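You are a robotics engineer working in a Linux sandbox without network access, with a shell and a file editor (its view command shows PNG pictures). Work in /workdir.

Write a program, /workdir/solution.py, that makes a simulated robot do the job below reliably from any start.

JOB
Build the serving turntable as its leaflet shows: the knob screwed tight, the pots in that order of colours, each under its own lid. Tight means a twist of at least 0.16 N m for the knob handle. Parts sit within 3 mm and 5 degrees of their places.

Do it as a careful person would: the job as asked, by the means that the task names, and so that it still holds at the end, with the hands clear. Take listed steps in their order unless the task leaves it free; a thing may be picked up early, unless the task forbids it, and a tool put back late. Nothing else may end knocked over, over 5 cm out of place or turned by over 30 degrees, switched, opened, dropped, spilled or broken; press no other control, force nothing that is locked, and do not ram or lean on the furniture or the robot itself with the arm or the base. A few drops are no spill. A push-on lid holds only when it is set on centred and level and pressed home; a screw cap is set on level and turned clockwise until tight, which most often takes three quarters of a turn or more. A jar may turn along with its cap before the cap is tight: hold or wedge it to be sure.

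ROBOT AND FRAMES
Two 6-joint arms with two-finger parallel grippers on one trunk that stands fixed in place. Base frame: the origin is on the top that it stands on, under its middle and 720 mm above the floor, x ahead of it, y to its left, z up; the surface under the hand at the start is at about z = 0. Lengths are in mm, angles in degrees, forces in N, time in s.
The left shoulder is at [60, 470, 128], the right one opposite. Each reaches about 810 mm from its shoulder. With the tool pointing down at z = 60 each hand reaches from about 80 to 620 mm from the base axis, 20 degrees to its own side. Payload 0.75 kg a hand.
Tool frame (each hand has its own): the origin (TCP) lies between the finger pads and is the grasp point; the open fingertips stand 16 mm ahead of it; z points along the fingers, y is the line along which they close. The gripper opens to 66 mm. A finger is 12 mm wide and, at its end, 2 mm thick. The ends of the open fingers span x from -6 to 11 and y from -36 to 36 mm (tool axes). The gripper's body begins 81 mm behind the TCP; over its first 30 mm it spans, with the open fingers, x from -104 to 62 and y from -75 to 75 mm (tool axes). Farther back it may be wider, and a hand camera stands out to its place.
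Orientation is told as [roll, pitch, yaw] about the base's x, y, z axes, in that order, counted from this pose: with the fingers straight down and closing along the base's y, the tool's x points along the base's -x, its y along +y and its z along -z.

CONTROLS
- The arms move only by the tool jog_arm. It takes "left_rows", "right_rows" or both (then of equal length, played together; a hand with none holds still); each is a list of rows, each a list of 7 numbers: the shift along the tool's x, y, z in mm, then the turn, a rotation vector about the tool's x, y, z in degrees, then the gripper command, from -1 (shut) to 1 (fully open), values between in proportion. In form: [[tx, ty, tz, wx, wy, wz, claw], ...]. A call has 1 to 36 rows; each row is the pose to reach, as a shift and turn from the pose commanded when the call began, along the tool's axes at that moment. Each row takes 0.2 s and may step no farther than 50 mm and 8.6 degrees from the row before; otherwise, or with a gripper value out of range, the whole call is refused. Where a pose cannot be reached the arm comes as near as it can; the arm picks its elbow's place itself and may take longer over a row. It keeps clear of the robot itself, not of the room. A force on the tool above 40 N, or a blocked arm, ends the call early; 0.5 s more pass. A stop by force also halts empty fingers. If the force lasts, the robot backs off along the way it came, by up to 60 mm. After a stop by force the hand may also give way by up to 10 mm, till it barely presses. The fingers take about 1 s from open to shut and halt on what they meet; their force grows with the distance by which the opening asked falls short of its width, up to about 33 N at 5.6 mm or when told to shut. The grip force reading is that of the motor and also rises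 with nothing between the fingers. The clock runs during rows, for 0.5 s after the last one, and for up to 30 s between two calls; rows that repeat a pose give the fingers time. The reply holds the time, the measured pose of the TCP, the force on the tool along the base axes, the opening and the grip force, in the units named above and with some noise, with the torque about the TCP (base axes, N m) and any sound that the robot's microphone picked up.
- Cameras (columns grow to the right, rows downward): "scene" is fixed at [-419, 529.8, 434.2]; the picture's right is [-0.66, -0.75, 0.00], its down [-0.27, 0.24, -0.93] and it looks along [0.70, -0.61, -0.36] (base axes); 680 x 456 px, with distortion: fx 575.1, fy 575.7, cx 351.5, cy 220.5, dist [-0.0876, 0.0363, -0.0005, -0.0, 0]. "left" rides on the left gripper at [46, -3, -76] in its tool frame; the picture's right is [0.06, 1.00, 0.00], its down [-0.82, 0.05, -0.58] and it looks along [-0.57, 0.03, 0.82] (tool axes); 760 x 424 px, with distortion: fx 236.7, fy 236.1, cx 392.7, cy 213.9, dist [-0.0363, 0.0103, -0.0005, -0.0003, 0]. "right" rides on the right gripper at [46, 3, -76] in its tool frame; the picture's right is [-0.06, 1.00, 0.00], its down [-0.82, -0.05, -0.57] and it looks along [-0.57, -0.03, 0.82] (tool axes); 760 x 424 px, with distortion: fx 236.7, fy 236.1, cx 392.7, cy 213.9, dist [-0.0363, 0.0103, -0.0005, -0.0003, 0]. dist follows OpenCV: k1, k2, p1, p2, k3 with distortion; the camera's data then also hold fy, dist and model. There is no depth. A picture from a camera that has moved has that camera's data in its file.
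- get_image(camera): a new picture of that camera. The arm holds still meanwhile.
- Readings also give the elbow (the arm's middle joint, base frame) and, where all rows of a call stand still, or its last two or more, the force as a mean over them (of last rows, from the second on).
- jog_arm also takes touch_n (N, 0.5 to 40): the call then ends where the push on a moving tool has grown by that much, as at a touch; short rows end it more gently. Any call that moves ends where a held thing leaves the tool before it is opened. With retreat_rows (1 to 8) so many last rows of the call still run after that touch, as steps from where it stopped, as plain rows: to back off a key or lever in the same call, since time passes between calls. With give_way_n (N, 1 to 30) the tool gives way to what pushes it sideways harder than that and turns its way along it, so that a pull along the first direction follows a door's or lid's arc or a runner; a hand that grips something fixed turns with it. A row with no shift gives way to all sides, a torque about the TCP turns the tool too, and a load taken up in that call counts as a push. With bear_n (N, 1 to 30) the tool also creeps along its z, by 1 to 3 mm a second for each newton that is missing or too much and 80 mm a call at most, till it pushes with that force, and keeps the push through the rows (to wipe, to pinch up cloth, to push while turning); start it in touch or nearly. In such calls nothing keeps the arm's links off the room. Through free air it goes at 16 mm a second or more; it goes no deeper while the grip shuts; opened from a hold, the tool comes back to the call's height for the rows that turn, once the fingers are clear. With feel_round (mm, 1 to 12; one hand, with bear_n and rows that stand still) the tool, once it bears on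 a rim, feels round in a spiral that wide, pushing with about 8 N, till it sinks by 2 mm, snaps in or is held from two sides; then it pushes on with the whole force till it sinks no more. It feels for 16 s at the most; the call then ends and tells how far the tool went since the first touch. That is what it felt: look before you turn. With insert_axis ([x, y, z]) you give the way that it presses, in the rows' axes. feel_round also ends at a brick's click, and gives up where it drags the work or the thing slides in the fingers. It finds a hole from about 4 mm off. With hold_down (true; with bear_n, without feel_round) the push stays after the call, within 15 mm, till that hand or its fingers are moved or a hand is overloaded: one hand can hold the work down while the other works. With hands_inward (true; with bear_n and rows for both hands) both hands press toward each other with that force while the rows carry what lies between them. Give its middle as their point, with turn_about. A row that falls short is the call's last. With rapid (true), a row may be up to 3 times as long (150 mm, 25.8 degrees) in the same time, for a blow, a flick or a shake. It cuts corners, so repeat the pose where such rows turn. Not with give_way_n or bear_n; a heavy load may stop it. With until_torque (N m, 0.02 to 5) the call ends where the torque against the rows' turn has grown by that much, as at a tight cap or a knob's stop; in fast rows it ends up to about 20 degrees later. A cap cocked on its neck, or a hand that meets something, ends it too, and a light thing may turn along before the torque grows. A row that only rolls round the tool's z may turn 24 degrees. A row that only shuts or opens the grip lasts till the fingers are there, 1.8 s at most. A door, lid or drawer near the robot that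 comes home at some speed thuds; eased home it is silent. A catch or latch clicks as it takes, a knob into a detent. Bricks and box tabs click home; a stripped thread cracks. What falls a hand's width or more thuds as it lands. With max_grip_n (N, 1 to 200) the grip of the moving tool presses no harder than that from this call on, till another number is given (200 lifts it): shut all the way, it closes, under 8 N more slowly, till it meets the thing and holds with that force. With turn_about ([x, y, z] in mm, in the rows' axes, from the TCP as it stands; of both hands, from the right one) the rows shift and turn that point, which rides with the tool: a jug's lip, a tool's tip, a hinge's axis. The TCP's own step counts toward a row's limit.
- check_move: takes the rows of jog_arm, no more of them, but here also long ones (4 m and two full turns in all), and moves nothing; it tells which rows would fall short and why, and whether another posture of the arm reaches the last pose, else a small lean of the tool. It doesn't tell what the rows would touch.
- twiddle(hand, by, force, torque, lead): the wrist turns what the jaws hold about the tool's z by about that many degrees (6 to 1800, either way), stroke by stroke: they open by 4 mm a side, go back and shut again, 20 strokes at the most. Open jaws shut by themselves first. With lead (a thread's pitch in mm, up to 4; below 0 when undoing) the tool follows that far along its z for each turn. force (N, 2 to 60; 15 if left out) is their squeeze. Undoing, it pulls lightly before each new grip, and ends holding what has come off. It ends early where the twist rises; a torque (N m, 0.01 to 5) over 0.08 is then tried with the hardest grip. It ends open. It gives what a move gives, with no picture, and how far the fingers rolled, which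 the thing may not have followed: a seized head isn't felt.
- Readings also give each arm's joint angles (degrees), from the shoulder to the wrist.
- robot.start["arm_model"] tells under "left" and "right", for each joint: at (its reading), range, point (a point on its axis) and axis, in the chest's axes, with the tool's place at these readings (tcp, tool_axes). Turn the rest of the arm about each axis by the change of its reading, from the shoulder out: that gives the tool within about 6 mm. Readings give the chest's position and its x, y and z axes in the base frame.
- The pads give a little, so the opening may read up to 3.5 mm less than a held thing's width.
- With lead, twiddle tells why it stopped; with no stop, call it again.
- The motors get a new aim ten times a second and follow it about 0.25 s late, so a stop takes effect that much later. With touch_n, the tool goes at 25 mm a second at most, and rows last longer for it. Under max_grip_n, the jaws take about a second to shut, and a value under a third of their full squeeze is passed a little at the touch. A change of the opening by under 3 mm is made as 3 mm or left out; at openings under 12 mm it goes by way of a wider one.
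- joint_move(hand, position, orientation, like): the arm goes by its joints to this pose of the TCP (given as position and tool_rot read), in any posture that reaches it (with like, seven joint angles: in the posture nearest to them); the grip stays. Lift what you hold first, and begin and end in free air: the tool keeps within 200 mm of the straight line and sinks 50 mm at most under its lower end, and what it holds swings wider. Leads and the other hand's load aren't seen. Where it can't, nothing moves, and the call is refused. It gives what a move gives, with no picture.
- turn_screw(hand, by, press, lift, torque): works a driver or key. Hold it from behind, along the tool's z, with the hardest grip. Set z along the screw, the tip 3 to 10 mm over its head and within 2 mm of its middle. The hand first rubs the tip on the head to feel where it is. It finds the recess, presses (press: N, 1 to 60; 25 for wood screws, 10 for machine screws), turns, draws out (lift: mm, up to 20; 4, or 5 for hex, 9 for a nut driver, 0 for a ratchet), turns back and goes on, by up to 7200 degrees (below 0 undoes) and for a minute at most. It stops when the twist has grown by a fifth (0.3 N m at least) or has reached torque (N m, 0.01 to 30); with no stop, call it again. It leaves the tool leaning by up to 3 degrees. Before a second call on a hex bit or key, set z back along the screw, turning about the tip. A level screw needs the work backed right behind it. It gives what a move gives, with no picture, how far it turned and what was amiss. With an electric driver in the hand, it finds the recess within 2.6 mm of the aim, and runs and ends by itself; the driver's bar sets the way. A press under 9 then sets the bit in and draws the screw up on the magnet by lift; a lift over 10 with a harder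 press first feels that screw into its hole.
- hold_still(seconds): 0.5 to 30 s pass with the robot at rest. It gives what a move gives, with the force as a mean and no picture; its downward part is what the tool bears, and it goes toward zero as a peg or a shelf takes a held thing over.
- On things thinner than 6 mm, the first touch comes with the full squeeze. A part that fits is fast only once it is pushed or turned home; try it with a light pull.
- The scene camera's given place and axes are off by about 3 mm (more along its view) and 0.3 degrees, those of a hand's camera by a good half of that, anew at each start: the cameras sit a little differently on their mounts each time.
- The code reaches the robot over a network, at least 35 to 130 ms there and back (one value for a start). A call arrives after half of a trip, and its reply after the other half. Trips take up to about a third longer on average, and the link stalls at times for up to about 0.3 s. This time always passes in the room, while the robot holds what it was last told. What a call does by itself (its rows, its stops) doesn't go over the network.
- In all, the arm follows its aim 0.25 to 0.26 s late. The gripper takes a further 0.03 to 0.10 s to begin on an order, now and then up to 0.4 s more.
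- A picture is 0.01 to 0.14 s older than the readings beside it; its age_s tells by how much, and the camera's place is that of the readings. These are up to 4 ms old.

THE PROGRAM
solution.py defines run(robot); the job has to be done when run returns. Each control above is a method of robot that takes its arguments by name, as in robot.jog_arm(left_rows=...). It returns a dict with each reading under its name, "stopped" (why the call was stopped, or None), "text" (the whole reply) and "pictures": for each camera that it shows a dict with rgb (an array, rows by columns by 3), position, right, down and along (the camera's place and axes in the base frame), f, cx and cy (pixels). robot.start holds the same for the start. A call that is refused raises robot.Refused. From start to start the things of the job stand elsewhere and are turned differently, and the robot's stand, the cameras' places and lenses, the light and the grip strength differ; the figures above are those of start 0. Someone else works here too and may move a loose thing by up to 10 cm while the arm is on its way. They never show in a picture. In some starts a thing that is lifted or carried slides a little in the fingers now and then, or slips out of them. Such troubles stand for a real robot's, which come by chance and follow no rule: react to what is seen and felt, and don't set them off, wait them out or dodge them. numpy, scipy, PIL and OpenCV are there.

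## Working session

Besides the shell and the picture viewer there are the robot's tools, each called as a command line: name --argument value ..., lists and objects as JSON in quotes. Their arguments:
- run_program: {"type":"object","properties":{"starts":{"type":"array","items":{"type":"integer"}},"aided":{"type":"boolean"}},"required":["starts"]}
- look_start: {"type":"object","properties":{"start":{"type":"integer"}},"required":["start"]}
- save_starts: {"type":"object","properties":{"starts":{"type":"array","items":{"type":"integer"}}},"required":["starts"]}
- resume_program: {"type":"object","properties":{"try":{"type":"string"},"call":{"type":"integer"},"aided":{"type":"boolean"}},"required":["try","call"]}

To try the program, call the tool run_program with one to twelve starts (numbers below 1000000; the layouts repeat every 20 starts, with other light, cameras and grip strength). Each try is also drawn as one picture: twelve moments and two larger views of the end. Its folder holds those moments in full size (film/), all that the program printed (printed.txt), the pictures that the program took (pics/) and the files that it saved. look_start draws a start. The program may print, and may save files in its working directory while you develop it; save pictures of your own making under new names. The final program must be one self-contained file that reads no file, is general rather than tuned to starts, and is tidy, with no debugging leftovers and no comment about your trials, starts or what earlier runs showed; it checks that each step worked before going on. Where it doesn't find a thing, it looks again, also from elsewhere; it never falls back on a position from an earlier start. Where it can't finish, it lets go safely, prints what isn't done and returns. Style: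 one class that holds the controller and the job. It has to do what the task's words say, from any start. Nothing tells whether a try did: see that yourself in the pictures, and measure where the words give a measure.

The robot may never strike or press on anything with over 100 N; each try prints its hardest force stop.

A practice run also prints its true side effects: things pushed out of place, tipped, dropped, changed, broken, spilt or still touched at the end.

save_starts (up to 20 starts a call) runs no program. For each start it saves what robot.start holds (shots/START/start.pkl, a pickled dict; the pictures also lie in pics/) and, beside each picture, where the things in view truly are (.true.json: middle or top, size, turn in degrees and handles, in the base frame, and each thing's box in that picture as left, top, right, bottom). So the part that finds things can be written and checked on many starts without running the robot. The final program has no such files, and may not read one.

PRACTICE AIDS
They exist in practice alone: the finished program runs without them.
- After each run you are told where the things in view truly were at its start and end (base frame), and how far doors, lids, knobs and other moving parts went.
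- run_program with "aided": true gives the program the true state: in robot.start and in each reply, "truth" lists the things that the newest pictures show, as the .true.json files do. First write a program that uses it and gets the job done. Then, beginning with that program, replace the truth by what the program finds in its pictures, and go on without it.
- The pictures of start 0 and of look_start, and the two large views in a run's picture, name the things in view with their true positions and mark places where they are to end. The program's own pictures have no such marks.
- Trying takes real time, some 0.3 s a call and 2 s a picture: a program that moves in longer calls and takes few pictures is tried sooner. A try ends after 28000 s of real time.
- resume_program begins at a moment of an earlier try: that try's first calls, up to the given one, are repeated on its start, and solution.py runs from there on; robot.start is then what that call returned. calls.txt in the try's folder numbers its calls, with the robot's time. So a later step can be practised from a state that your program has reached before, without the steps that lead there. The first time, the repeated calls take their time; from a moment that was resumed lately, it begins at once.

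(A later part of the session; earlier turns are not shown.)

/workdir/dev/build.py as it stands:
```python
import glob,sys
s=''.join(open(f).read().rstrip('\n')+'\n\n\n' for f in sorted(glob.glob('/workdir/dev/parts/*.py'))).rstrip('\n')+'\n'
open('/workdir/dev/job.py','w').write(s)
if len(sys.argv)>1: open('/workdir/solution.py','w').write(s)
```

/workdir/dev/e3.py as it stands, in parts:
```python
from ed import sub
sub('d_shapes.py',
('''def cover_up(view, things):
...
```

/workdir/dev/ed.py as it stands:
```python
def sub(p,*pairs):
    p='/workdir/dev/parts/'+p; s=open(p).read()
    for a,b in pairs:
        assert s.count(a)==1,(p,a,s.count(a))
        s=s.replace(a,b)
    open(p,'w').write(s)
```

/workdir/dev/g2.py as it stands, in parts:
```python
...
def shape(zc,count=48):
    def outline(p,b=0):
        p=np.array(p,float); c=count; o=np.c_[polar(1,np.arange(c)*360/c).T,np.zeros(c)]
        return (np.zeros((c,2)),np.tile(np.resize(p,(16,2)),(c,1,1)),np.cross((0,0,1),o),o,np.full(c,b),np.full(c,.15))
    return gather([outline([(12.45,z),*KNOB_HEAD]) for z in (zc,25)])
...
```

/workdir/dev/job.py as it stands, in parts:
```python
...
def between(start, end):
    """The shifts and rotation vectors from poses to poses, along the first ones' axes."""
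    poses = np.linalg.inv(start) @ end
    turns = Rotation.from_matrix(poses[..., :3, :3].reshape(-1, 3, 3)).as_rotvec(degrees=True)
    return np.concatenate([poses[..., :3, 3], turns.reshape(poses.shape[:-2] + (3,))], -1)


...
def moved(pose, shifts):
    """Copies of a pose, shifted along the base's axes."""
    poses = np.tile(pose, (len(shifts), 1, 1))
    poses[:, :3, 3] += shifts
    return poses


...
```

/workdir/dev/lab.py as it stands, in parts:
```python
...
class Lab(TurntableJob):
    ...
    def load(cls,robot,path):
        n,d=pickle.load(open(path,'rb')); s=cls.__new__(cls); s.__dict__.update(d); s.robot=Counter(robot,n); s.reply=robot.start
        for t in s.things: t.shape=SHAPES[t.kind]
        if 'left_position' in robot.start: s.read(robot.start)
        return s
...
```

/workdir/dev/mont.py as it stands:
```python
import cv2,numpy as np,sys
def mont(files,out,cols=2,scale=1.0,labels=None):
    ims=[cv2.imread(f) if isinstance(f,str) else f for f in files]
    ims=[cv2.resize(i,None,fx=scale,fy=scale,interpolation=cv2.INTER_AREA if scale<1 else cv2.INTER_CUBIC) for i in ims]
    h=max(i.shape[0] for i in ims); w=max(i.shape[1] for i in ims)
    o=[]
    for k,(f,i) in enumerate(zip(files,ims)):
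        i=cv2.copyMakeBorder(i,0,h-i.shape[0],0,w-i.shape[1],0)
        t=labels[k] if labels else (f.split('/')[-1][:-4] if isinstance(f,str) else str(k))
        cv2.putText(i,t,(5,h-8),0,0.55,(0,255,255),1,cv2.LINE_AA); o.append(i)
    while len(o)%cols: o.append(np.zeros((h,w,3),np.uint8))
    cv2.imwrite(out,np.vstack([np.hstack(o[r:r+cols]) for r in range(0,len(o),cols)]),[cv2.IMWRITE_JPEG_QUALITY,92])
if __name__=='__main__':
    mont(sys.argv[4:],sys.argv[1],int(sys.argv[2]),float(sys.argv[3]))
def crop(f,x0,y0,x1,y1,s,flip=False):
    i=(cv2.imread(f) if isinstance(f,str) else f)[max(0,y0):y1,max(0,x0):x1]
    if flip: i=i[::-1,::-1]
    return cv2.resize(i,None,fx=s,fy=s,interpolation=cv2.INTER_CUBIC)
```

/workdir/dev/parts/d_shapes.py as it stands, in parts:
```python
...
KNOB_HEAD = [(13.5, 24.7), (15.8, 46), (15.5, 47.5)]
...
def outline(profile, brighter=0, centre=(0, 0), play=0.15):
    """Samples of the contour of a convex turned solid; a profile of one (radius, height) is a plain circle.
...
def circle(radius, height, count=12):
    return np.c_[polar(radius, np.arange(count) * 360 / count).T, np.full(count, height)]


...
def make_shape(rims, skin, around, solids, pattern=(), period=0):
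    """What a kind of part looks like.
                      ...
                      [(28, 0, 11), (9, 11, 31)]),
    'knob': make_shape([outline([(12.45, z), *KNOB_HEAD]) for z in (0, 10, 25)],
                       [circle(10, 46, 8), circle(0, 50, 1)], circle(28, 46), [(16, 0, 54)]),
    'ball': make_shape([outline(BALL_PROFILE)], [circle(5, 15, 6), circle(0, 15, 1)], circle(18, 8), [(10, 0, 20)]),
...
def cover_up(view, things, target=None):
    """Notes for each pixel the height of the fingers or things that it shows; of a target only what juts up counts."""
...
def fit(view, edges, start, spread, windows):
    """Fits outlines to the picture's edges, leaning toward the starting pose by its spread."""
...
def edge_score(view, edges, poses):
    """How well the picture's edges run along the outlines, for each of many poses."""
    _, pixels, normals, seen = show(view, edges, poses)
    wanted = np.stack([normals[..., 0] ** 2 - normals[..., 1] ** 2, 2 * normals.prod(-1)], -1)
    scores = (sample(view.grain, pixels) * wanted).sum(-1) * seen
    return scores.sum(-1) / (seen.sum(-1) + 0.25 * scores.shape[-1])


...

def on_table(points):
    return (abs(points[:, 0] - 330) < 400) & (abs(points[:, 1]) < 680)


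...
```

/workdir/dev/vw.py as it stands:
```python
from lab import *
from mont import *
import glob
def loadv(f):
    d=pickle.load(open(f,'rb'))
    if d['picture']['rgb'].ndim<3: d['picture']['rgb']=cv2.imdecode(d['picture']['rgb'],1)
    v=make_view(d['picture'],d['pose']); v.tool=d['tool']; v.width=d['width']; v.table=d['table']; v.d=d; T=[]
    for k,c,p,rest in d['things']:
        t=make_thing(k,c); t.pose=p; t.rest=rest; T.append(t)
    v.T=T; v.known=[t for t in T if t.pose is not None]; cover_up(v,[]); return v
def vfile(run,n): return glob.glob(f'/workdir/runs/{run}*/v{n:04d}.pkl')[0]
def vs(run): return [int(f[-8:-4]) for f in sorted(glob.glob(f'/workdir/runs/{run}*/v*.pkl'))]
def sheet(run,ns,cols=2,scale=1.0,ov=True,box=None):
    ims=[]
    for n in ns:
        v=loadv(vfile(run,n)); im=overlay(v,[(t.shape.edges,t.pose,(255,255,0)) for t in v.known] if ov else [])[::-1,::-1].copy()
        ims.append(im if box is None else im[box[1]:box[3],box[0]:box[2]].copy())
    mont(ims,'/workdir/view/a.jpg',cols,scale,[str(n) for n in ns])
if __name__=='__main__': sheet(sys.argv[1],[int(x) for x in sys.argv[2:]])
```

```bash
cd /workdir/dev; cat > e4.py <<'E'
from ed import sub
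sub('d_shapes.py',
("""make_shape([outline([(12.45, z), *KNOB_HEAD]) for z in (0, 10, 25)],
                       [circle(10, 46, 8), circle(0, 50, 1)], circle(28, 46), [(16, 0, 54)]),""","""make_shape([outline(KNOB_HEAD), outline([(12.45, 13.5), *KNOB_HEAD], -1)],
                       [circle(10, 46, 8), circle(0, 50, 1)], circle(28, 46), [(16, 0, 54)]),"""),
('''def on_table(points):''','''def find_held(view, thing, slide, tilt):
    """The fit of a thing that may have sunk in the fingers, and slid along them and tilted by about so much."""
    cover_up(view, [thing], thing)
    slides = np.array([along * view.tool[:3, 0] - (0, 0, sunk)
                       for along in np.arange(-3 * slide, 3 * slide + 0.1, 0.6) for sunk in np.arange(-3, 9, 0.5)])
    poses = moved(thing.pose, slides)
    scores = edge_score(view, thing.shape.edges, poses) - 0.004 * np.linalg.norm(slides, axis=1)
    return fit(view, thing.shape.edges, poses[scores.argmax()], (slide, slide, slide, tilt, tilt, 5), (4, 3, 2, 2))


def on_table(points):'''))
E
python e4.py; python build.py; cat > g4.py <<'E'
from vw import *
PL={'platter':(1.5,3),'pot':(1.5,.6),'lid':(1.5,.6),'knob':(.05,.05)}
for run in sys.argv[1:]:
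    prev=None; out=[]
    for n in vs(run):
        d=pickle.load(open(vfile(run,n),'rb')); h=d['held']
        if h!=prev: g0=d['grip']
        new=h!=prev; prev=h
        if not h or h=='ball': continue
        v=loadv(vfile(run,n)); t=[t for t in v.T if t.name==h][0]; t.pose=v.tool@g0
        r=find_held(v,t,*PL[t.kind]); dp=(np.linalg.inv(v.tool)@r.pose-g0)[:3,3]; dr=between(t.pose,r.pose)
        out.append((f'\n{n} {h:11s}' if new else ' |')+f' {dp[0]:+.1f} {dp[1]:+.1f} {dp[2]:+.1f} t{np.hypot(*dr[3:5]):.1f} s{r.support:.2f}')
    print(run,''.join(out))
E
python g4.py 021_start4 021_start2 020_start0
```

```text
021_start4 
179 platter     -0.3 +0.4 -0.5 t0.5 s0.78 | -0.2 +0.4 -0.5 t0.3 s0.74
202 knob        -0.1 +0.0 +0.0 t0.0 s0.76 | -0.1 +0.0 +0.0 t0.0 s0.62 | -0.1 +0.0 +0.0 t0.0 s0.51 | -0.2 +0.0 +0.5 t0.0 s0.51
236 knob        -0.2 +0.0 -0.0 t0.0 s0.83 | -0.1 +0.0 +2.5 t0.0 s0.60
334 yellow pot  -0.3 +0.3 +0.6 t0.2 s0.53 | -0.4 +0.1 -0.9 t0.2 s0.83
349 red pot     -0.3 +0.6 +0.0 t0.5 s0.59 | +0.1 -0.0 -0.7 t0.6 s0.57
365 green pot   -0.2 -0.1 -0.3 t0.5 s0.63 | -0.6 -0.1 -1.3 t0.3 s0.89
388 white pot   -0.5 +0.2 -1.3 t0.4 s0.83 | -0.3 -0.0 -1.5 t0.1 s0.85
404 blue pot    -0.8 -0.7 -0.4 t0.5 s0.72 | -0.4 +0.0 -1.2 t0.2 s0.73
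419 yellow lid  +0.4 +0.0 -0.9 t0.7 s0.88 | +0.2 +0.3 -0.5 t0.5 s0.88
433 blue lid    -1.1 +0.1 -2.8 t0.4 s0.88 | -1.2 +0.0 -2.5 t0.3 s0.79
448 white lid   +0.1 -0.0 -1.2 t0.6 s0.89 | +0.0 -0.0 -1.3 t0.2 s0.80
477 red lid     -1.0 +0.3 -0.2 t0.4 s0.75 | -1.0 +0.1 -1.4 t0.4 s0.84
492 green lid   -1.5 +0.3 -0.6 t0.3 s0.79 | -1.1 +0.3 -1.8 t0.4 s0.84
021_start2 
214 platter     -0.2 +0.3 -0.7 t0.4 s0.68 | -0.3 +0.2 -0.7 t0.5 s0.70
237 knob        -0.2 -0.0 +1.0 t0.0 s0.82 | -0.1 +0.0 +1.0 t0.0 s0.70 | -0.1 -0.0 -0.5 t0.0 s0.36
338 green pot   -0.3 -0.0 +2.1 t0.1 s0.60 | +0.1 +0.1 +0.2 t0.3 s0.83
353 red pot     -0.1 -0.2 +0.5 t0.6 s0.63 | +0.0 -0.8 +0.0 t1.0 s0.73
368 yellow pot  -0.1 +0.2 -0.6 t0.3 s0.79 | -0.4 +0.0 -0.4 t0.4 s0.85
384 blue pot    +0.2 -1.0 +0.7 t1.1 s0.68 | +0.2 -0.1 +1.1 t0.5 s0.66
410 white pot   -0.0 +0.1 -0.4 t0.4 s0.85 | +0.2 +0.3 -0.4 t0.7 s0.87
425 red lid     +0.1 +0.3 +0.3 t0.3 s0.80 | +0.3 +0.2 -0.0 t0.1 s0.89
445 green lid   -0.5 -0.0 -0.7 t0.5 s0.62 | -0.7 -0.2 -2.3 t0.4 s0.75
463 yellow lid  -0.5 +0.0 -1.5 t0.6 s0.88 | -0.7 -0.1 -1.7 t0.1 s0.79
478 white lid   +0.1 -0.1 -0.9 t0.7 s0.88 | +0.1 +0.1 -0.6 t0.5 s0.84
503 blue lid    +0.1 -0.3 -0.4 t0.3 s0.77 | +0.2 +0.0 -0.8 t0.6 s0.76
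020_start0 
240 platter     +0.3 +0.5 -0.1 t0.8 s0.65 | +0.4 +0.5 -0.1 t0.8 s0.61
264 knob        -0.2 -0.1 -0.0 t0.0 s0.89 | -0.1 -0.1 -0.0 t0.0 s0.84 | -0.1 -0.0 +0.0 t0.0 s0.73 | -0.2 +0.0 -0.0 t0.0 s0.49
366 green pot   +0.1 -0.6 +0.3 t0.5 s0.54 | -0.1 -0.2 -0.7 t0.5 s0.87
381 yellow pot  -0.2 -0.1 -0.7 t0.2 s0.67 | -0.0 +0.0 -0.8 t0.1 s0.85
400 red pot     +0.3 -0.4 +1.2 t0.6 s0.63 | +0.7 +0.1 -0.4 t0.3 s0.67
419 blue pot    +0.3 -0.0 -0.4 t0.3 s0.76 | +0.3 -0.2 -0.5 t0.5 s0.72
443 white pot   +0.4 -0.1 -0.6 t0.3 s0.83 | +0.4 +0.2 -0.5 t0.1 s0.77
460 red lid     +0.1 -0.1 +0.3 t0.3 s0.88 | +0.2 +0.0 +0.1 t0.9 s0.70
475 green lid   -0.2 +0.1 +0.3 t0.2 s0.88 | +0.4 -0.1 -1.0 t0.7 s0.67
506 yellow lid  +0.2 +0.0 -0.2 t0.1 s0.75 | +0.3 -0.1 -0.1 t0.4 s0.70
531 white lid   +0.6 +0.0 -0.7 t0.4 s0.88 | +0.6 +0.1 -0.8 t0.1 s0.84
563 blue lid    -0.2 -0.1 +0.4 t0.4 s0.84 | +0.3 -0.2 +0.0 t0.3 s0.80 | -0.2 -0.3 +1.5 t0.6 s0.84
```

```bash
cd /workdir/dev && wc -l parts/*.py && cat parts/a_geometry.py parts/b_arms.py
```

```text
  101 parts/a_geometry.py
  115 parts/b_arms.py
   89 parts/c_pictures.py
  284 parts/d_shapes.py
  128 parts/e_room.py
  778 parts/f_job.py
 1495 total
"""Builds the serving turntable that the leaflet shows.

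Both arms are first calibrated against the turntable's base with their hand cameras. Every part is
then found by its colour and outline, measured again right before it is taken and while it is held,
set in place, and checked there. Lengths are in mm, angles in degrees, poses are 4 x 4 matrices.
"""
from functools import partial
from itertools import permutations, product
from types import SimpleNamespace as Record

import cv2
import numpy as np
from scipy.spatial.transform import Rotation

# ---------------------------------------------------------------- poses

FINGERS_DOWN = np.diag([-1.0, 1.0, -1.0, 1.0])


def motion(six):
    """The poses that shifts and rotation vectors (..., 6) lead to."""
    six = np.asarray(six, float)
    flat = six.reshape(-1, 6)
    poses = np.tile(np.eye(4), (len(flat), 1, 1))
    poses[:, :3, :3] = Rotation.from_rotvec(flat[:, 3:], degrees=True).as_matrix()
    poses[:, :3, 3] = flat[:, :3]
    return poses.reshape(six.shape[:-1] + (4, 4))


def between(start, end):
    """The shifts and rotation vectors from poses to poses, along the first ones' axes."""
    poses = np.linalg.inv(start) @ end
    turns = Rotation.from_matrix(poses[..., :3, :3].reshape(-1, 3, 3)).as_rotvec(degrees=True)
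    return np.concatenate([poses[..., :3, 3], turns.reshape(poses.shape[:-2] + (3,))], -1)


def shift(x=0.0, y=0.0, z=0.0):
    return motion([x, y, z, 0, 0, 0])


def turn(x=0.0, y=0.0, z=0.0):
    return motion([0, 0, 0, x, y, z])


def frame(axes, origin):
    left, _, right = np.linalg.svd(np.transpose(axes))
    pose = shift(*origin)
    pose[:3, :3] = left @ right
    return pose


def apply(pose, points):
    return np.asarray(points, float) @ np.swapaxes(pose[..., :3, :3], -1, -2) + pose[..., None, :3, 3]


def spot(pose, point=(0, 0, 0)):
    return pose[..., :3, :3] @ np.asarray(point, float) + pose[..., :3, 3]


def attitude(heading, lean=0.0):
    """A hand that faces a heading, its fingers leaning that way from straight down."""
    return turn(z=heading) @ turn(y=-lean) @ FINGERS_DOWN


def bearing(vector):
    return np.degrees(np.arctan2(vector[1], vector[0]))


def polar(radius, angle):
    return np.array([radius * np.cos(np.radians(angle)), radius * np.sin(np.radians(angle))])


def wrap(angle, period=360.0):
    return (angle + period / 2) % period - period / 2


def slant(pose):
    return np.degrees(np.arccos(min(1.0, abs(pose[2, 2]))))


def apart(first, second):
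    return np.linalg.norm(first[..., :2, 3] - second[..., :2, 3], axis=-1)


def heading_of(tool):
    return bearing(-tool[:3, 0])


def grid(span, step):
    """Level shifts that cover a square."""
    ticks = np.arange(-np.ceil(span / step), np.ceil(span / step) + 1) * step
    return np.stack(np.meshgrid(ticks, ticks, [0.0]), -1).reshape(-1, 3)


def moved(pose, shifts):
    """Copies of a pose, shifted along the base's axes."""
    poses = np.tile(pose, (len(shifts), 1, 1))
    poses[:, :3, 3] += shifts
    return poses


# ---------------------------------------------------------------- arms

JOINTS = [0, 1, 3, 4, 5, 6]
# How far a joint's aim lies from where it comes to rest, after turning down and after turning up.
LAG = np.array([[-.14, -2.7, -.77, -.05, -.3, -.15], [.14, -.2, .15, .05, .3, .15]])
WRIST = (0, 0, -200)
TIP = 16.0
REACH = 596.0
OPEN = 66.0
# Spread of an arm's errors: joint zeros, place and tilt of its foot, sag, place and tilt of its camera.
ERROR_SPREAD = np.array([1, .7, 1, 2.5, 2.5, 3, 6, 6, 5, .25, .25, .3, .3, .5, .5, .5, .2, .2])


def read_pose(reply, name):
    pose = shift(*reply[name + '_position'])
    pose[:3, :3] = Rotation.from_euler('xyz', reply[name + '_tool_rot'], degrees=True).as_matrix()
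    return pose @ FINGERS_DOWN


def camera_pose(picture):
    return frame([picture['right'], picture['down'], picture['along']], picture['position'])


def make_arm(start, name):
    model = start['arm_model'][name]
    chest = frame(start['chest axes'], start['chest position'])
    points = apply(chest, model['point'])[JOINTS]
    twists = np.zeros((6, 4, 4))
    for twist, axis, point in zip(twists, np.array(model['axis'])[JOINTS] @ chest[:3, :3].T, points):
        twist[:3, :3] = np.cross(np.eye(3), axis / np.linalg.norm(axis))
        twist[:3, 3] = -twist[:3, :3] @ point
    zero = np.array(model['at'])[JOINTS]
    mount = np.linalg.inv(read_pose(start, name)) @ camera_pose(start['pictures'][name])
    return Record(name=name, side=np.sign(points[1, 1]), twists=twists, zero=zero, shoulder=points[1], joints=zero,
                  limits=np.array(model['range'])[JOINTS].T, home=chest @ frame(model['tool_axes'], model['tcp']),
                  given_mount=mount, mount=mount, errors=np.zeros(len(ERROR_SPREAD)), table=None, lag=LAG.copy(),
                  free_lag=None, sense=np.ones(6, int), aim=None, opening=OPEN, width=OPEN, held=None, grip=None,
                  parked=False)


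def reported(arm, joints):
    """The tool poses that the robot reports at these joint angles."""
    angles = np.radians(joints - arm.zero)[..., None, None]
    links = np.eye(4) + np.sin(angles) * arm.twists + (1 - np.cos(angles)) * (arm.twists @ arm.twists)
    pose = arm.home
    for index in range(5, -1, -1):
        pose = links[..., index, :, :] @ pose
    return pose


def actual(arm, joints, errors=None):
    """The poses that the tool truly has at these joint readings."""
    errors = arm.errors if errors is None else errors
    bent = joints + errors[:6]
    forearm = np.cos(np.radians(joints[..., 1] + joints[..., 2] - 90))
    bent[..., 1] += errors[11] * (np.sin(np.radians(joints[..., 1])) + forearm)
    bent[..., 2] += errors[12] * forearm
    foot = shift(*arm.shoulder) @ motion([*errors[6:11], 0]) @ shift(*-arm.shoulder)
    return foot @ reported(arm, bent)


def true_mount(arm, errors=None):
    errors = arm.errors if errors is None else errors
    return shift(z=TIP) @ motion([*errors[13:18], 0]) @ shift(z=-TIP) @ arm.mount


def solve(model, arm, goal, joints):
    """The joint angles near the given ones at which the model has the tool at the goal."""
    for _ in range(40):
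        poses = model(arm, joints + np.vstack([np.zeros(6), 0.01 * np.eye(6)]))
        slopes = between(poses[0], poses[1:]).T / 0.01
        change = np.linalg.solve(slopes.T @ slopes + 1e-5 * np.eye(6), slopes.T @ between(poses[0], goal))
        size = np.abs(change).max()
        joints = joints + change * min(1.0, 10 / (size + 1e-9))
        if size < 0.003:
            break
    return joints


def posture(arm, goal):
    """The joint angles that truly bring the tool to a pose, or None where there are none."""
    joints = wrap(solve(actual, arm, goal, arm.joints))
    within = (arm.limits[0] + 2 < joints).all() and (joints < arm.limits[1] - 2).all()
    return joints if within and np.abs(between(actual(arm, joints), goal)).max() < 0.1 else None


def leverage(arm, joints):
    """How each joint's lag scales with the weight that it bears in a posture."""
    lever = np.linalg.norm((spot(reported(arm, joints), (0, 0, -170)) - arm.shoulder)[:2])
    return np.array([1, lever / 500, max(0.3, (lever - 306 * np.sin(np.radians(joints[1]))) / 300), 1, 1, 1])


def stretch(arm, poses):
    """The distance from shoulder to wrist that the robot reckons with for these true tool poses."""
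    span = np.linalg.norm(spot(poses, WRIST) - arm.shoulder - arm.errors[6:9], axis=-1)
    return span + np.radians(arm.errors[2]) * np.sqrt(np.maximum(606.0 ** 2 - span ** 2, 0)) / 2


def eased(length):
    """The shares of a way at which its rows end, given its length in rows; the first and last go half as far."""
    steps = np.ones(int(np.ceil(length)) + 1 if length > 1 else 1)
    steps[[0, -1]] = 0.5
    return np.cumsum(steps) / steps.sum()


def line(start, end, pace):
    """Poses on the straight way between two poses, at most a pace apart."""
    way = between(start, end)
    return start @ motion(eased(max(np.linalg.norm(way[:3]), 5 * np.linalg.norm(way[3:])) / pace)[:, None] * way)


def spiral(pose, radius):
    """Poses on three level, widening turns round a pose."""
    shares = np.sqrt(np.arange(1, 34) / 33)
    return moved(pose, np.c_[polar(radius * shares, 1080 * shares).T, np.zeros(33)])
```

```bash
cd /workdir/dev && cat parts/c_pictures.py
```

```text
# ---------------------------------------------------------------- pictures

# One finger in the tool's frame, y counted outward from its pad: its sharp edges near the tip, and a hull.
FINGER_EDGES = np.array([[(8.7, 1, 16), (16.6, 7, -14)], [(8.8, 0, 16), (-1.5, 0, 16)],
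                         [(-1.4, 0, 16), (-6.7, 0, -14)]])
FINGER_HULL = np.array([(10.5, 0, 17), (10.5, 3, 17), (-2.5, 0, 17), (-18, 0, -62), (0, 0, -66), (17, 24, -30),
                        (15, 90, -36), (0, 60, -66)])


def make_view(picture, pose):
    """A picture with what is read off it: tones and their grain for edges, shades for colours."""
    rgb = picture['rgb'].astype(np.float32)
    tone = cv2.GaussianBlur(np.log(rgb + 25), (0, 0), 0.7)
    across, down = (cv2.Sobel(tone, cv2.CV_32F, *order) / 8 for order in ((1, 0), (0, 1)))
    grain = np.dstack([(across ** 2 - down ** 2).sum(2), 2 * (across * down).sum(2)])
    grain = cv2.GaussianBlur(grain / (np.linalg.norm(grain, axis=2, keepdims=True) + 0.003), (0, 0), 1.5)
    shades = np.log(cv2.GaussianBlur(rgb, (0, 0), 1) + 8) @ np.float32([[1, 0, 1 / 3], [-1, -1, 1 / 3], [0, 1, 1 / 3]])
    return Record(pose=pose, picture=picture, tone=tone, grain=grain, shades=shades, lens=np.asarray(picture['dist']),
                  focal=np.array([picture['f'], picture['fy']]), centre=np.array([picture['cx'], picture['cy']]))


def project(view, points):
    local = (points - view.pose[:3, 3]) @ view.pose[:3, :3]
    flat = local[..., :2] / np.maximum(local[..., 2:], 1.0)
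    square = np.minimum((flat * flat).sum(-1, keepdims=True), 6.0)
    flat = flat * (1 + square * (view.lens[0] + square * view.lens[1]) + 2 * flat @ view.lens[[3, 2], None])
    return np.clip((flat + square * view.lens[[3, 2]]) * view.focal + view.centre, -5000, 5000)


def sample(image, pixels, blend=True, outside=0.0):
    flat = pixels.reshape(-1, 2).astype(np.float32)
    padded = np.resize(flat, (len(flat) // 256 + 1, 256, 2))
    values = cv2.remap(image, padded, None, cv2.INTER_LINEAR if blend else cv2.INTER_NEAREST,
                       borderValue=(outside,) * 4)
    return values.reshape((-1,) + image.shape[2:])[:len(flat)].reshape(pixels.shape[:-1] + image.shape[2:])


def paint(image, view, points, value):
    """Fills the picture's hull of the points."""
    ahead = (points - view.pose[:3, 3]) @ view.pose[:3, 2] > 3
    if ahead.sum() > 2:
        cv2.fillConvexPoly(image, cv2.convexHull(project(view, points[ahead]).round().astype(np.int32)), value)


def normals_at(view, points, along, outward):
    """Where contour points lie in the picture, and the contour's outward normals there."""
    pixels = project(view, points)
    normals = (project(view, points + 0.2 * along) - pixels)[..., ::-1] * (1, -1)
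    side = np.sign((normals * (project(view, points + 0.2 * outward) - pixels)).sum(-1, keepdims=True))
    return pixels, normals * side / (np.linalg.norm(normals, axis=-1, keepdims=True) + 1e-9)


def find_edges(view, pixels, normals, brighter, window):
    """The nearest strong edge along each normal; brighter is +1 or -1 where the inside is known to be so."""
    steps = np.arange(-window - 1, window + 1.01, 0.5)
    tones = sample(view.tone, pixels[:, None] + steps[:, None] * normals[:, None])
    slopes = tones[:, 2:] - tones[:, :-2]
    strength = np.where(brighter[:, None] * slopes.sum(2) > 0, 0, np.linalg.norm(slopes, axis=2))
    before, here, after = strength[:, :-2], strength[:, 1:-1], strength[:, 2:]
    merit = ((here >= before) & (here > after)) * np.sqrt(here) * np.exp(-1.4 * (steps[2:-2] / window) ** 2)
    best = np.arange(len(pixels)), merit.argmax(1)
    bend = np.minimum(before[best] - 2 * here[best] + after[best], -1e-6)
    offsets = steps[2:-2][best[1]] + np.clip(0.25 * (before[best] - after[best]) / bend, -0.5, 0.5)
    return pixels + offsets[:, None] * normals, (merit[best] > 0) & (here[best] > 0.055)


def segments(ends, count):
    """Points along straight edges, and the edges' directions there."""
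    ends = np.asarray(ends, float)
    way = ends[:, 1:] - ends[:, :1]
    points = ends[:, :1] + np.linspace(0.12, 0.88, count)[:, None] * way
    return points.reshape(-1, 3), np.repeat(way[:, 0] / np.linalg.norm(way, axis=2), count, 0)


def camera_offset(pictures, mount):
    """How far the camera sits from its given place, by where its pictures show the open fingertips."""
    view = make_view(pictures[0], mount)
    grey = cv2.GaussianBlur(np.mean([picture['rgb'] for picture in pictures], (0, 3)).astype(np.float32), (0, 0), 1)
    points, along = segments(FINGER_EDGES + (0, OPEN / 2, 0), 10)
    outward = np.repeat([(1, 0, 0), (0, -1, 0), (0, -1, 0)], 10, 0)
    points, along, outward = (np.vstack([part, part * (1, -1, 1)]) for part in (points, along, outward))
    grid, best = np.mgrid[-6:7, -6:7, -8:9].reshape(3, -1).T, np.zeros(3)
    for step in (1.0, 0.25, 0.06):
        pixels, normals = normals_at(view, points - (best + step * grid)[:, None], along, outward)
        contrast = sample(grey, pixels + 1.2 * normals) - sample(grey, pixels - 1.2 * normals)
        best = best + step * grid[contrast.sum(1).argmax()]
    return best
```

```bash
cd /workdir/dev && cat parts/d_shapes.py parts/e_room.py
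```

```text
# ---------------------------------------------------------------- the parts

# How high each part sits above the foot of its host, and a ball above the table while it lies in its block.
BALL_SEAT, PLATTER_SEAT, KNOB_SEAT, POT_SEAT, LID_SEAT, BALL_BLOCK = 22.0, 42.0, 45.0, 10.0, 35.0, 11.0
RINGS = [polar(75, 60 * index) for index in range(6)]
WELLS = [polar(77.1, 90 + 72 * index) for index in range(5)]
DRAWN_POTS = [0.4 * well for well in WELLS]
KNOB_HEAD = [(13.5, 24.7), (15.8, 46), (15.5, 47.5)]
BALL_PROFILE = [(10 * np.cos(angle), 10 + 10 * np.sin(angle)) for angle in np.radians(np.arange(-70, 90, 10))]
# The leaflet leans back on its stand; its frame lies in the middle of its drawing "from above".
LEAFLET_SLOPE = shift(z=59) @ turn(y=30) @ frame([(0, -1, 0), (0, 0, 1), (-1, 0, 0)], (0, 0, 0))
LEAFLET_CORNERS = np.array([(60, -69, 0), (60, 232, 0), (-360, 232, 0), (-360, -69, 0)])


def outline(profile, brighter=0, centre=(0, 0), play=0.15):
    """Samples of the contour of a convex turned solid; a profile of one (radius, height) is a plain circle.

    Brighter is +1 or -1 where the inside is known to be so, and play is how far the contour may lie off.
    """
    profile = np.array(profile, float)
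    count = int(np.clip(1.3 * profile[:, 0].max(), 24, 80))
    outward = np.c_[polar(1, np.arange(count) * 360 / count).T, np.zeros(count)]
    return (np.tile(centre, (count, 1)), np.tile(np.resize(profile, (16, 2)), (count, 1, 1)),
            np.cross((0, 0, 1), outward), outward, np.full(count, brighter), np.full(count, play))


def circle(radius, height, count=12):
    return np.c_[polar(radius, np.arange(count) * 360 / count).T, np.full(count, height)]


def gather(outlines):
    centres, profiles, along, outward, brighter, play = (np.concatenate(column) for column in zip(*outlines))
    profiles = profiles if np.ptp(profiles[:, 2:] - profiles[:, :-2]) else profiles[:, :2]
    return Record(centres=centres, profiles=profiles, along=along, outward=outward, brighter=brighter, play=play)


def make_shape(rims, skin, around, solids, pattern=(), period=0):
    """What a kind of part looks like.

    Rims are the outlines round its axis and pattern the others, which repeat with the period. Skin are points that
    have its colour, around are points that have not, and solids are cylinders (radius, foot, top) that enclose it.
    """
    return Record(rims=gather(rims), edges=gather([*rims, *pattern]), skin=np.vstack(skin), around=around,
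                  solids=solids, period=period, top=max([top for _, _, top in solids], default=0))


def platter_shape(tops=(None,) * 5):
    """The platter; tops gives for each well the height of the rim of the pot or lid in it, if there is one."""
    wells = [outline([(radius, 17.7)], sign, well) for well, top in zip(WELLS, tops) if not top
             for radius, sign in ((32.9, 1), (29, -1))]
    wells += [outline([(28, POT_SEAT + 42), (28, top)], 0, well, 1.2) for well, top in zip(WELLS, tops) if top]
    return make_shape([outline([(115, 1), (115, 8.2)]), outline([(6.5, 44)], -1), outline([(18.9, 44)])],
                      [circle(50, 8), circle(108, 8)], circle(127, 0), [(115, 0, 18), (19, 18, 44)], wells, 72)


SHAPES = {
    'base': make_shape(
        [outline([(100, 1), (100, 20)], -1)], [circle(45, 20), circle(94, 20)], circle(112, 0),
        [(100, 0, 20), (6, 20, 99)],
        [outline([(radius, 30)], sign, ring) for ring in RINGS for radius, sign in ((14.55, 1), (10.3, -1))], 60),
    'platter': platter_shape(),
    'pot': make_shape([outline([(28, 42)]), outline([(24, 42)], -1)], [circle(26, 42)], circle(36, 42), [(28, 0, 42)]),
    'lid': make_shape([outline([(28, 9)])], [circle(23, 11), circle(14, 14, 6)], circle(36, 9),
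                      [(28, 0, 11), (9, 11, 31)]),
    'knob': make_shape([outline(KNOB_HEAD), outline([(12.45, 13.5), *KNOB_HEAD], -1)],
                       [circle(10, 46, 8), circle(0, 50, 1)], circle(28, 46), [(16, 0, 54)]),
    'ball': make_shape([outline(BALL_PROFILE)], [circle(5, 15, 6), circle(0, 15, 1)], circle(18, 8), [(10, 0, 20)]),
    'leaflet': make_shape([outline([(46, 0)], -1)], [circle(16, 0), circle(43, 0)], circle(52, 0), [],
                          [outline([(11, 0)], 0, pot) for pot in DRAWN_POTS], 72),
}
# Colours against the table's, on a log scale: red over green, blue over green, brightness; middle and spread.
COLOURS = {
    'red': ((.43, .09, -.35), (.13, .07, .35)), 'green': ((-.35, -.1, -.26), (.11, .1, .35)),
    'yellow': ((.04, -.42, -.07), (.06, .13, .35)), 'blue': ((-.31, .42, -.25), (.1, .1, .35)),
    'white': ((-.12, .19, .3), (.05, .06, .25)), 'steel': ((-.14, .22, .2), (.06, .07, .35)),
    'dark brown': ((.08, .07, -.62), (.06, .09, .22)), 'brown': ((.15, -.05, -.53), (.055, .09, .3)),
    'walnut': ((.09, .07, -.68), (.06, .09, .28)), 'printed brown': ((.2, -.1, -.4), (.12, .15, .35)),
}
POT_COLOURS = ('red', 'green', 'yellow', 'blue', 'white')


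def make_thing(kind, colour, height=0.0):
    """A part. It rests level at a height; once it is placed, it goes along with a host, at a seat in its frame."""
    rest = LEAFLET_SLOPE if kind == 'leaflet' else shift(z=height)
    return Record(kind=kind, colour=colour, shape=SHAPES[kind], rest=rest, pose=None, sure=False, stay=None,
                  placed=False, host=None, seat=None, origin=None, yaw=0.0, tried=[],
                  name=f'{colour} {kind}' if colour in POT_COLOURS else kind)


def contour(edges, poses, eye):
    """The points of outlines, in their own frame, that an eye sees as edges."""
    eye = np.einsum('...ji,...j->...i', poses[..., :3, :3], eye - poses[..., :3, 3])[..., None, :]
    ahead = ((eye[..., :2] - edges.centres) * edges.outward[:, :2]).sum(-1)
    steep = (edges.profiles[..., 0] - ahead[..., None]) / np.maximum(eye[..., 2:] - edges.profiles[..., 1], 1)
    corner = edges.profiles[np.arange(len(edges.centres)), steep.argmax(-1)]
    return np.concatenate([edges.centres + corner[..., :1] * edges.outward[:, :2], corner[..., 1:]], -1)


def show(view, edges, poses):
    """Outlines at these poses: own points, pixels, normals, and which of them are in sight."""
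    local = contour(edges, poses, spot(view.pose))
    axes = np.swapaxes(poses[..., :3, :3], -1, -2)
    points = apply(poses, local)
    pixels, normals = normals_at(view, points, edges.along @ axes, edges.outward @ axes)
    return local, pixels, normals, in_sight(view, points, pixels)


def in_sight(view, points, pixels):
    return sample(view.cover, pixels, False, 1000) < points[..., 2] + 3


def cover_up(view, things, target=None):
    """Notes for each pixel the height of the fingers or things that it shows; of a target only what juts up counts."""
    hulls = [apply(thing.pose, np.vstack([circle(radius, foot, 24), circle(radius, top, 24)]))
             for thing in things for radius, foot, top in thing.shape.solids[thing is target:]]
    hulls += [apply(thing.pose, LEAFLET_CORNERS) for thing in things if thing.kind == 'leaflet' and thing is not target]
    cover = np.full(view.tone.shape[:2], -100, np.float32)
    for hull in sorted(hulls, key=lambda points: points[:, 2].max()):
        paint(cover, view, hull, float(hull[:, 2].max()))
    for side in (1, -1):
        paint(cover, view, apply(view.tool, (FINGER_HULL + (0, view.width / 2, 0)) * (1, side, 1)), 1000)
    cover[[0, -1]] = cover[:, [0, -1]] = 1000
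    view.cover = cv2.dilate(cover, np.ones((5, 5), np.uint8))


def fit(view, edges, start, spread, windows):
    """Fits outlines to the picture's edges, leaning toward the starting pose by its spread."""
    pose, growth = start, 0.0
    nudges = motion(0.02 * np.eye(6))
    stiffness = np.diag(np.append(spread, 0.25) ** -2.0)
    for window in windows:
        local, pixels, normals, seen = show(view, edges, pose)
        marks, found = find_edges(view, pixels, normals, edges.brighter, window)
        misses = ((marks - pixels) * normals).sum(1) - growth
        slopes = ((project(view, apply(pose @ nudges, local)) - pixels) * normals).sum(2).T / 0.02
        slopes = np.c_[slopes, np.ones(len(slopes))]
        pull, change = stiffness @ np.append(between(pose, start), -growth), np.zeros(7)
        for _ in range(6):
            noise = 0.14 + edges.play ** 2 + ((misses - slopes @ change) * 1.6 / window) ** 2
            weighted = slopes.T * (seen & found) / noise
            change = np.linalg.solve(weighted @ slopes + stiffness, weighted @ misses + pull)
        pose, growth = pose @ motion(change[:6]), growth + change[6]
    close = seen & found & (np.abs(misses - slopes @ change) < 0.6 + edges.play * np.median(np.hypot(*slopes.T[:2])))
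    # What the edges alone tell of the pose, as a root of its weight and the offset that goes with it.
    weight, lean = weighted @ slopes, weighted @ (misses - slopes @ change)
    share = weight[:6, 6] / (weight[6, 6] + stiffness[6, 6])
    lean = lean[:6] - share * (lean[6] - stiffness[6, 6] * growth)
    doubt = np.linalg.inv(weight[:6, :6] - np.outer(share, weight[6, :6]) + 1e-4 * np.eye(6))
    root = np.linalg.inv(np.linalg.cholesky(doubt + np.diag([.3, .3, .3, .08, .08, .08]) ** 2))
    plenty = min(len(seen), 250)
    return Record(pose=pose, seen=seen.sum() / plenty, support=close.sum() / (seen.sum() + 2 + 0.02 * plenty),
                  root=root, offset=root @ doubt @ lean, relative=np.linalg.inv(view.pose) @ pose)


def edge_score(view, edges, poses):
    """How well the picture's edges run along the outlines, for each of many poses."""
    _, pixels, normals, seen = show(view, edges, poses)
    wanted = np.stack([normals[..., 0] ** 2 - normals[..., 1] ** 2, 2 * normals.prod(-1)], -1)
    scores = (sample(view.grain, pixels) * wanted).sum(-1) * seen
    return scores.sum(-1) / (seen.sum(-1) + 0.25 * scores.shape[-1])


def likeness(view, colour, points):
    """What share of the points that are in sight has the colour."""
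    pixels = project(view, points)
    seen = in_sight(view, points, pixels)
    middle, spread = COLOURS[colour]
    distance = (((sample(view.shades, pixels) - view.table - middle) / spread) ** 2).sum(-1)
    return (seen / (1 + (distance / 6) ** 2)).sum(-1) / (seen.sum(-1) + 0.1 * seen.shape[-1])


def table_shade(view, earlier):
    """The table's shade in a picture. Its colour is known after the first; its brightness goes with the exposure."""
    cover_up(view, [])
    points = grid(300, 10) + (*view.pose[:2, 3], 0)
    pixels = project(view, points)
    shades = sample(view.shades, pixels)[in_sight(view, points, pixels) & (abs(points[:, 0] - 280) < 190)]
    if earlier is None:
        return np.median(shades[shades[:, 2] > np.percentile(shades[:, 2], 30)], 0)
    bare = shades[(np.abs(shades - earlier) < (0.035, 0.045, 0.7)).all(1)]
    return np.append(earlier[:2], np.median(bare[:, 2])) if len(bare) > 30 else earlier


def find(view, thing, expected, span, spread):
    """The best fit of a thing within a span of an expected pose, or None where the picture doesn't show it there."""
    shape = thing.shape

    def colour_score(shifts):
        inside, outside = (likeness(view, thing.colour, apply(expected, points) + shifts[:, None])
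                           for points in (shape.skin, shape.around))
        return inside * (1 - 0.6 * outside)

    step = max(0.6, (view.pose[2, 3] - expected[2, 3] - shape.skin[0, 2]) / 130, span / 250)
    shifts = grid(max(span - step, 0), 3 * step)
    shifts = shifts[on_table(spot(expected) + shifts)]
    scores = colour_score(shifts)
    best = np.argsort(-scores)[:160]
    shifts = (shifts[best[scores[best] > 0.2], None] + grid(step, step)).reshape(-1, 3)
    if not len(shifts):
        return None
    scores = colour_score(shifts) * edge_score(view, shape.rims, moved(expected, shifts))
    results = []
    while scores.max() > 0.04 and len(results) < 4:
        chosen = shifts[scores.argmax()]
        scores[np.linalg.norm(shifts - chosen, axis=1) < 5 * step] = 0
        pose = shift(*chosen) @ expected
        if shape.period:
            pose = fit(view, shape.rims, pose, (*spread[:5], 0.01), (10, 6, 4) if spread[2] > 3 else (4,)).pose
            poses = pose @ motion(np.outer(np.arange(-shape.period / 2, shape.period / 2), np.eye(6)[5]))
            turned = between(pose, poses[edge_score(view, shape.edges, poses).argmax()])[5]
            pose = (pose if spread[2] > 3 else shift(*(spot(pose) - spot(expected))[:2]) @ expected) @ turn(z=turned)
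        result = fit(view, shape.edges, pose, spread, (5, 3, 2, 2))
        result.likeness = colour_score(spot(result.pose)[None] - spot(expected))[0]
        results.append(result)
        if result.support > 0.7 and result.likeness > 0.6:
            break
    results = [result for result in results if result.seen > 0.12 and result.support > 0.5
               and result.likeness > (0.22 if span < 50 and result.support > 0.65 else 0.35)]
    return max(results, key=lambda result: result.support * result.likeness, default=None)


def find_held(view, thing, slide, tilt):
    """The fit of a thing that may have sunk in the fingers, and slid along them and tilted by about so much."""
    cover_up(view, [thing], thing)
    slides = np.array([along * view.tool[:3, 0] - (0, 0, sunk)
                       for along in np.arange(-3 * slide, 3 * slide + 0.1, 0.6) for sunk in np.arange(-3, 9, 0.5)])
    poses = moved(thing.pose, slides)
    scores = edge_score(view, thing.shape.edges, poses) - 0.004 * np.linalg.norm(slides, axis=1)
    return fit(view, thing.shape.edges, poses[scores.argmax()], (slide, slide, slide, tilt, tilt, 5), (4, 3, 2, 2))


def on_table(points):
    return (abs(points[:, 0] - 330) < 400) & (abs(points[:, 1]) < 680)


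def read_colours(view, leaflet):
    """The colours of the pots in the leaflet's drawing, counter-clockwise, or None where they aren't plain."""
    rings = [apply(leaflet.pose, circle(7.5, 0) + (*pot, 0)) for pot in DRAWN_POTS]
    if not all(in_sight(view, ring, project(view, ring)).all() for ring in rings):
        return None
    shades = np.array([np.median(sample(view.shades, project(view, ring)), 0) - view.table for ring in rings])
    misses = {order: np.linalg.norm((shades - [COLOURS[colour][0] for colour in order])[:, :2], axis=1).max()
              for order in permutations(POT_COLOURS)}
    first, second = sorted(misses, key=misses.get)[:2]
    return first if misses[first] < 0.7 * misses[second] else None


def calibrate(arms, sightings, stays):
    """Adjusts the arms' errors and the things' places so that all sightings agree, and tells how well they do.

    A stay is a level pose at which a thing has stood untouched; a sighting refers to one of them.
    """
    count, size = len(sightings), len(ERROR_SPREAD)
    hand, stay, joints, relative, root, offset = (np.array([getattr(sighting, name) for sighting in sightings])
                                                  for name in ('hand', 'stay', 'joints', 'relative', 'root', 'offset'))

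    def misfit(errors, places):
        cameras = np.empty((count, 4, 4))
        for index, arm in enumerate(arms):
            cameras[hand == index] = actual(arm, joints[hand == index], errors[index]) @ true_mount(arm, errors[index])
        return np.einsum('nij,nj->ni', root, between(cameras @ relative, places[stay])) - offset

    errors, places = np.array([arm.errors for arm in arms]), np.array(stays)
    stiffness = np.concatenate([ERROR_SPREAD ** -2.0] * 2 + [np.full(3 * len(stays), 1e-3)])
    level, rows = [0, 1, 5], np.arange(count)
    for scale in (30, 10, 4, 3):
        misses, slopes = misfit(errors, places), np.zeros((count, 6, len(stiffness)))
        for index, nudge in enumerate(0.01 * np.eye(size)):
            slopes[rows, :, hand * size + index] = (misfit(errors + nudge, places) - misses) / 0.01
        for index, nudge in enumerate(motion(0.01 * np.eye(6)[level])):
            slopes[rows, :, 2 * size + 3 * stay + index] = (misfit(errors, places @ nudge) - misses) / 0.01
        weights = np.repeat(1 / (1 + (misses ** 2).sum(1) / scale ** 2), 6)
        slopes = slopes.reshape(6 * count, -1)
        pull = stiffness * np.concatenate([errors.ravel(), np.zeros(3 * len(stays))])
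        change = -np.linalg.solve(slopes.T * weights @ slopes + np.diag(stiffness),
                                  slopes.T * weights @ misses.ravel() + pull)
        errors = errors + change[:2 * size].reshape(2, size)
        places = places @ motion(change[2 * size:].reshape(-1, 3) @ np.eye(6)[level])
    for arm, values in zip(arms, errors):
        arm.errors = values
    stays[:] = places
    return np.linalg.norm(misses, axis=1)


# ---------------------------------------------------------------- room for the hand

# Cylinders (x, y, radius, top) that are always there: the table, the robot's pole and the arms' feet.
FIXTURES = [(0, 0, 5000, 0), (0, 0, 48, 70), (-10, 0, 32, 600), (60, 470, 62, 180), (60, -470, 62, 180)]
LEANS = (0, 10, 20, 30, 40)
# How each kind is held: the height of the spot on its axis, where that spot lies between the pads, the width there,
# the opening with which it is taken and let go, and how far the hand may lean. How it is set in: the height above its
# seat where it first can touch, how far above and beside that the seat is looked at, how well it is aimed, and for
# each narrow place the height that is aimed at and the height below which it has passed.
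GRASPS = {
    'ball': Record(height=10, pad=(3.7, 0, 11.5), width=20, opening=38, leans=LEANS,
                   entry=2, hover=50, aside=0, aim=1.2, stages=()),
    'platter': Record(height=31, pad=(4, 0, 0), width=38, opening=60, leans=LEANS,
                      entry=57, hover=14, aside=0, aim=0.6, stages=((52, 55), (40, 42.5), (-2, 2.5))),
    'knob': Record(height=50, pad=(3.5, 0, 0), width=32, opening=48, leans=(0,),
                   entry=3, hover=12, aside=0, aim=0.6, stages=((-2.5, 1.5),)),
    'pot': Record(height=33, pad=(4, 0, 0), width=56, opening=66, leans=LEANS,
                  entry=8, hover=25, aside=0, aim=0.8, stages=((3, 5.5), (-2, 2.2))),
    'lid': Record(height=25, pad=(3.7, 0, 9), width=16, opening=36, leans=LEANS,
                  entry=7, hover=38, aside=62, aim=0.6, stages=((3, 5.5), (-2, 2.0))),
}


def block(*spans):
    ticks = [np.linspace(low, high, int(np.ceil((high - low) / 13)) + 1) for low, high in spans]
    return np.stack(np.meshgrid(*ticks), -1).reshape(-1, 3)


def hand_points(opening):
    """Points that outline a hand: its rail, its camera, the housing opposite that, and its fingers."""
    parts = [block((-28, 28), (-75, 75), (-76, -76)), block((36, 62), (-12, 12), (-66, -66)),
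             block((-106, -40), (-24, 24), (-95, -95)), block((-106, -106), (-24, 24), (-150, -110))]
    for z in np.linspace(TIP, -62, 7):
        rise = TIP - z
        finger = block((-2 - rise / 5, 9 + min(rise / 4, 8)), (opening / 2, opening / 2 + 2 + rise / 2), (z, z))
        parts += [finger, finger * (1, -1, 1)]
    return np.vstack(parts)


def gaps(points, things):
    """How far each point is from the nearest fixture or thing; all that lies behind the leaflet counts as solid."""
    nearest = np.full(points.shape[:-1], np.inf)
    for x, y, radius, top in FIXTURES + [(*thing.pose[:2, 3], radius, thing.pose[2, 3] + top)
                                         for thing in things for radius, _, top in thing.shape.solids]:
        aside = np.hypot(points[..., 0] - x, points[..., 1] - y) - radius
        nearest = np.minimum(nearest, np.maximum(aside, points[..., 2] - top))
    for leaflet in (thing for thing in things if thing.kind == 'leaflet'):
        local = (points - spot(leaflet.pose)) @ LEAFLET_SLOPE[:3, :3] - LEAFLET_CORNERS[1]
        nearest = np.minimum(nearest, np.max([local[..., 0], local[..., 2], points[..., 2] - 265], 0) - 3)
    return nearest


def room(tools, opening, things):
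    """How much room a hand has to spare at each pose, allowing more for its body than for its fingertips."""
    points = hand_points(opening)
    return (gaps(apply(tools, points), things) - 0.1 * (TIP - points[:, 2])).min(-1)


def grip_for(kind, lean):
    """Where a part is to lie in the frame of a hand that takes it leaning."""
    grasp = GRASPS[kind]
    tip_aside = 0.06 * lean if kind == 'ball' else 0.0
    return shift(*grasp.pad) @ shift(x=tip_aside) @ np.linalg.inv(shift(z=grasp.height) @ attitude(0, lean))


def tool_for(point, heading, grip):
    """The pose of a hand that faces a heading and has the part in its grip standing level on a point."""
    hold = np.linalg.inv(grip)
    return shift(*point) @ turn(z=heading - heading_of(hold)) @ hold


def best_heading(arm, point, grip, opening, rise, things, tried=()):
    """The cost and heading of the best way for an arm to hold a part on a point and to lift it from there."""
    turns = np.arange(-140, 141, 10)
    tools = np.array([tool_for(point, heading, grip) for heading in turns + bearing(point - arm.shoulder)])
    spare = REACH - np.maximum(stretch(arm, tools), stretch(arm, shift(z=rise) @ tools))
    turns, tools, spare = (column[spare > 0] for column in (turns, tools, spare))
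    free, headings = room(tools, opening, things), turns + bearing(point - arm.shoulder)
    costs = (turns / 60) ** 2 + np.maximum(8 - free, 0) ** 2 / 6 + np.maximum(15 - spare, 0) / 10
    costs += sum(np.abs(wrap(headings - heading)) < 25 for heading in tried)
    for index in np.argsort(costs):
        if free[index] > -3 and posture(arm, tools[index]) is not None:
            return costs[index], headings[index]
    return np.inf, None


def within_reach(arm, pose):
    """A pose, drawn toward the shoulder as far as the arm's reach asks."""
    inward = polar(-2, bearing(spot(pose, WRIST) - arm.shoulder))
    for _ in range(150):
        if stretch(arm, pose) > REACH:
            pose = shift(*inward) @ pose
    return pose


def crossing(arm, start, end, pace):
    """Poses between two postures: the wrist goes straight, and the hand turns as the joints would turn it."""
    first, last = spot(actual(arm, start), WRIST), spot(actual(arm, end), WRIST)
    shares = eased(max(np.linalg.norm(last - first), 5 * np.abs(end - start).max()) / pace)[:, None]
    poses = actual(arm, start + shares * (end - start))
    poses[:, :3, 3] += first + shares * (last - first) - spot(poses, WRIST)
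    return poses


def route(arm, goal, things):
    """The poses of the lowest way to a goal that leaves room for the hand and its load: up, across and down."""
    start = actual(arm, arm.joints)
    load = np.zeros((0, 3))
    if arm.held:
        radius = arm.held.shape.solids[0][0]
        load = apply(arm.grip, np.vstack([circle(ring, 0, 12 + int(ring / 2)) for ring in np.arange(radius, 0, -9)]))
    low, high = sorted([start[2, 3], goal[2, 3]])
    best, most = None, -np.inf
    for level in np.append(low, np.arange(high, high + 160, 10)):
        corners = [within_reach(arm, shift(z=max(0, level - pose[2, 3])) @ pose) for pose in (start, goal)]
        ends = [posture(arm, corner) for corner in corners]
        if ends[0] is None or ends[1] is None:
            continue
        tools = crossing(arm, *ends, 8)
        free = min(room(tools, max(arm.width, arm.opening), things).min(),
                   gaps(apply(tools, load), things).min(initial=np.inf))
        if free > most + 1:
            most, best = free, [*line(start, corners[0], 25), *crossing(arm, *ends, 36), *line(corners[1], goal, 25)]
        if free > 10:
            break
    return best if most > -3 else None
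```

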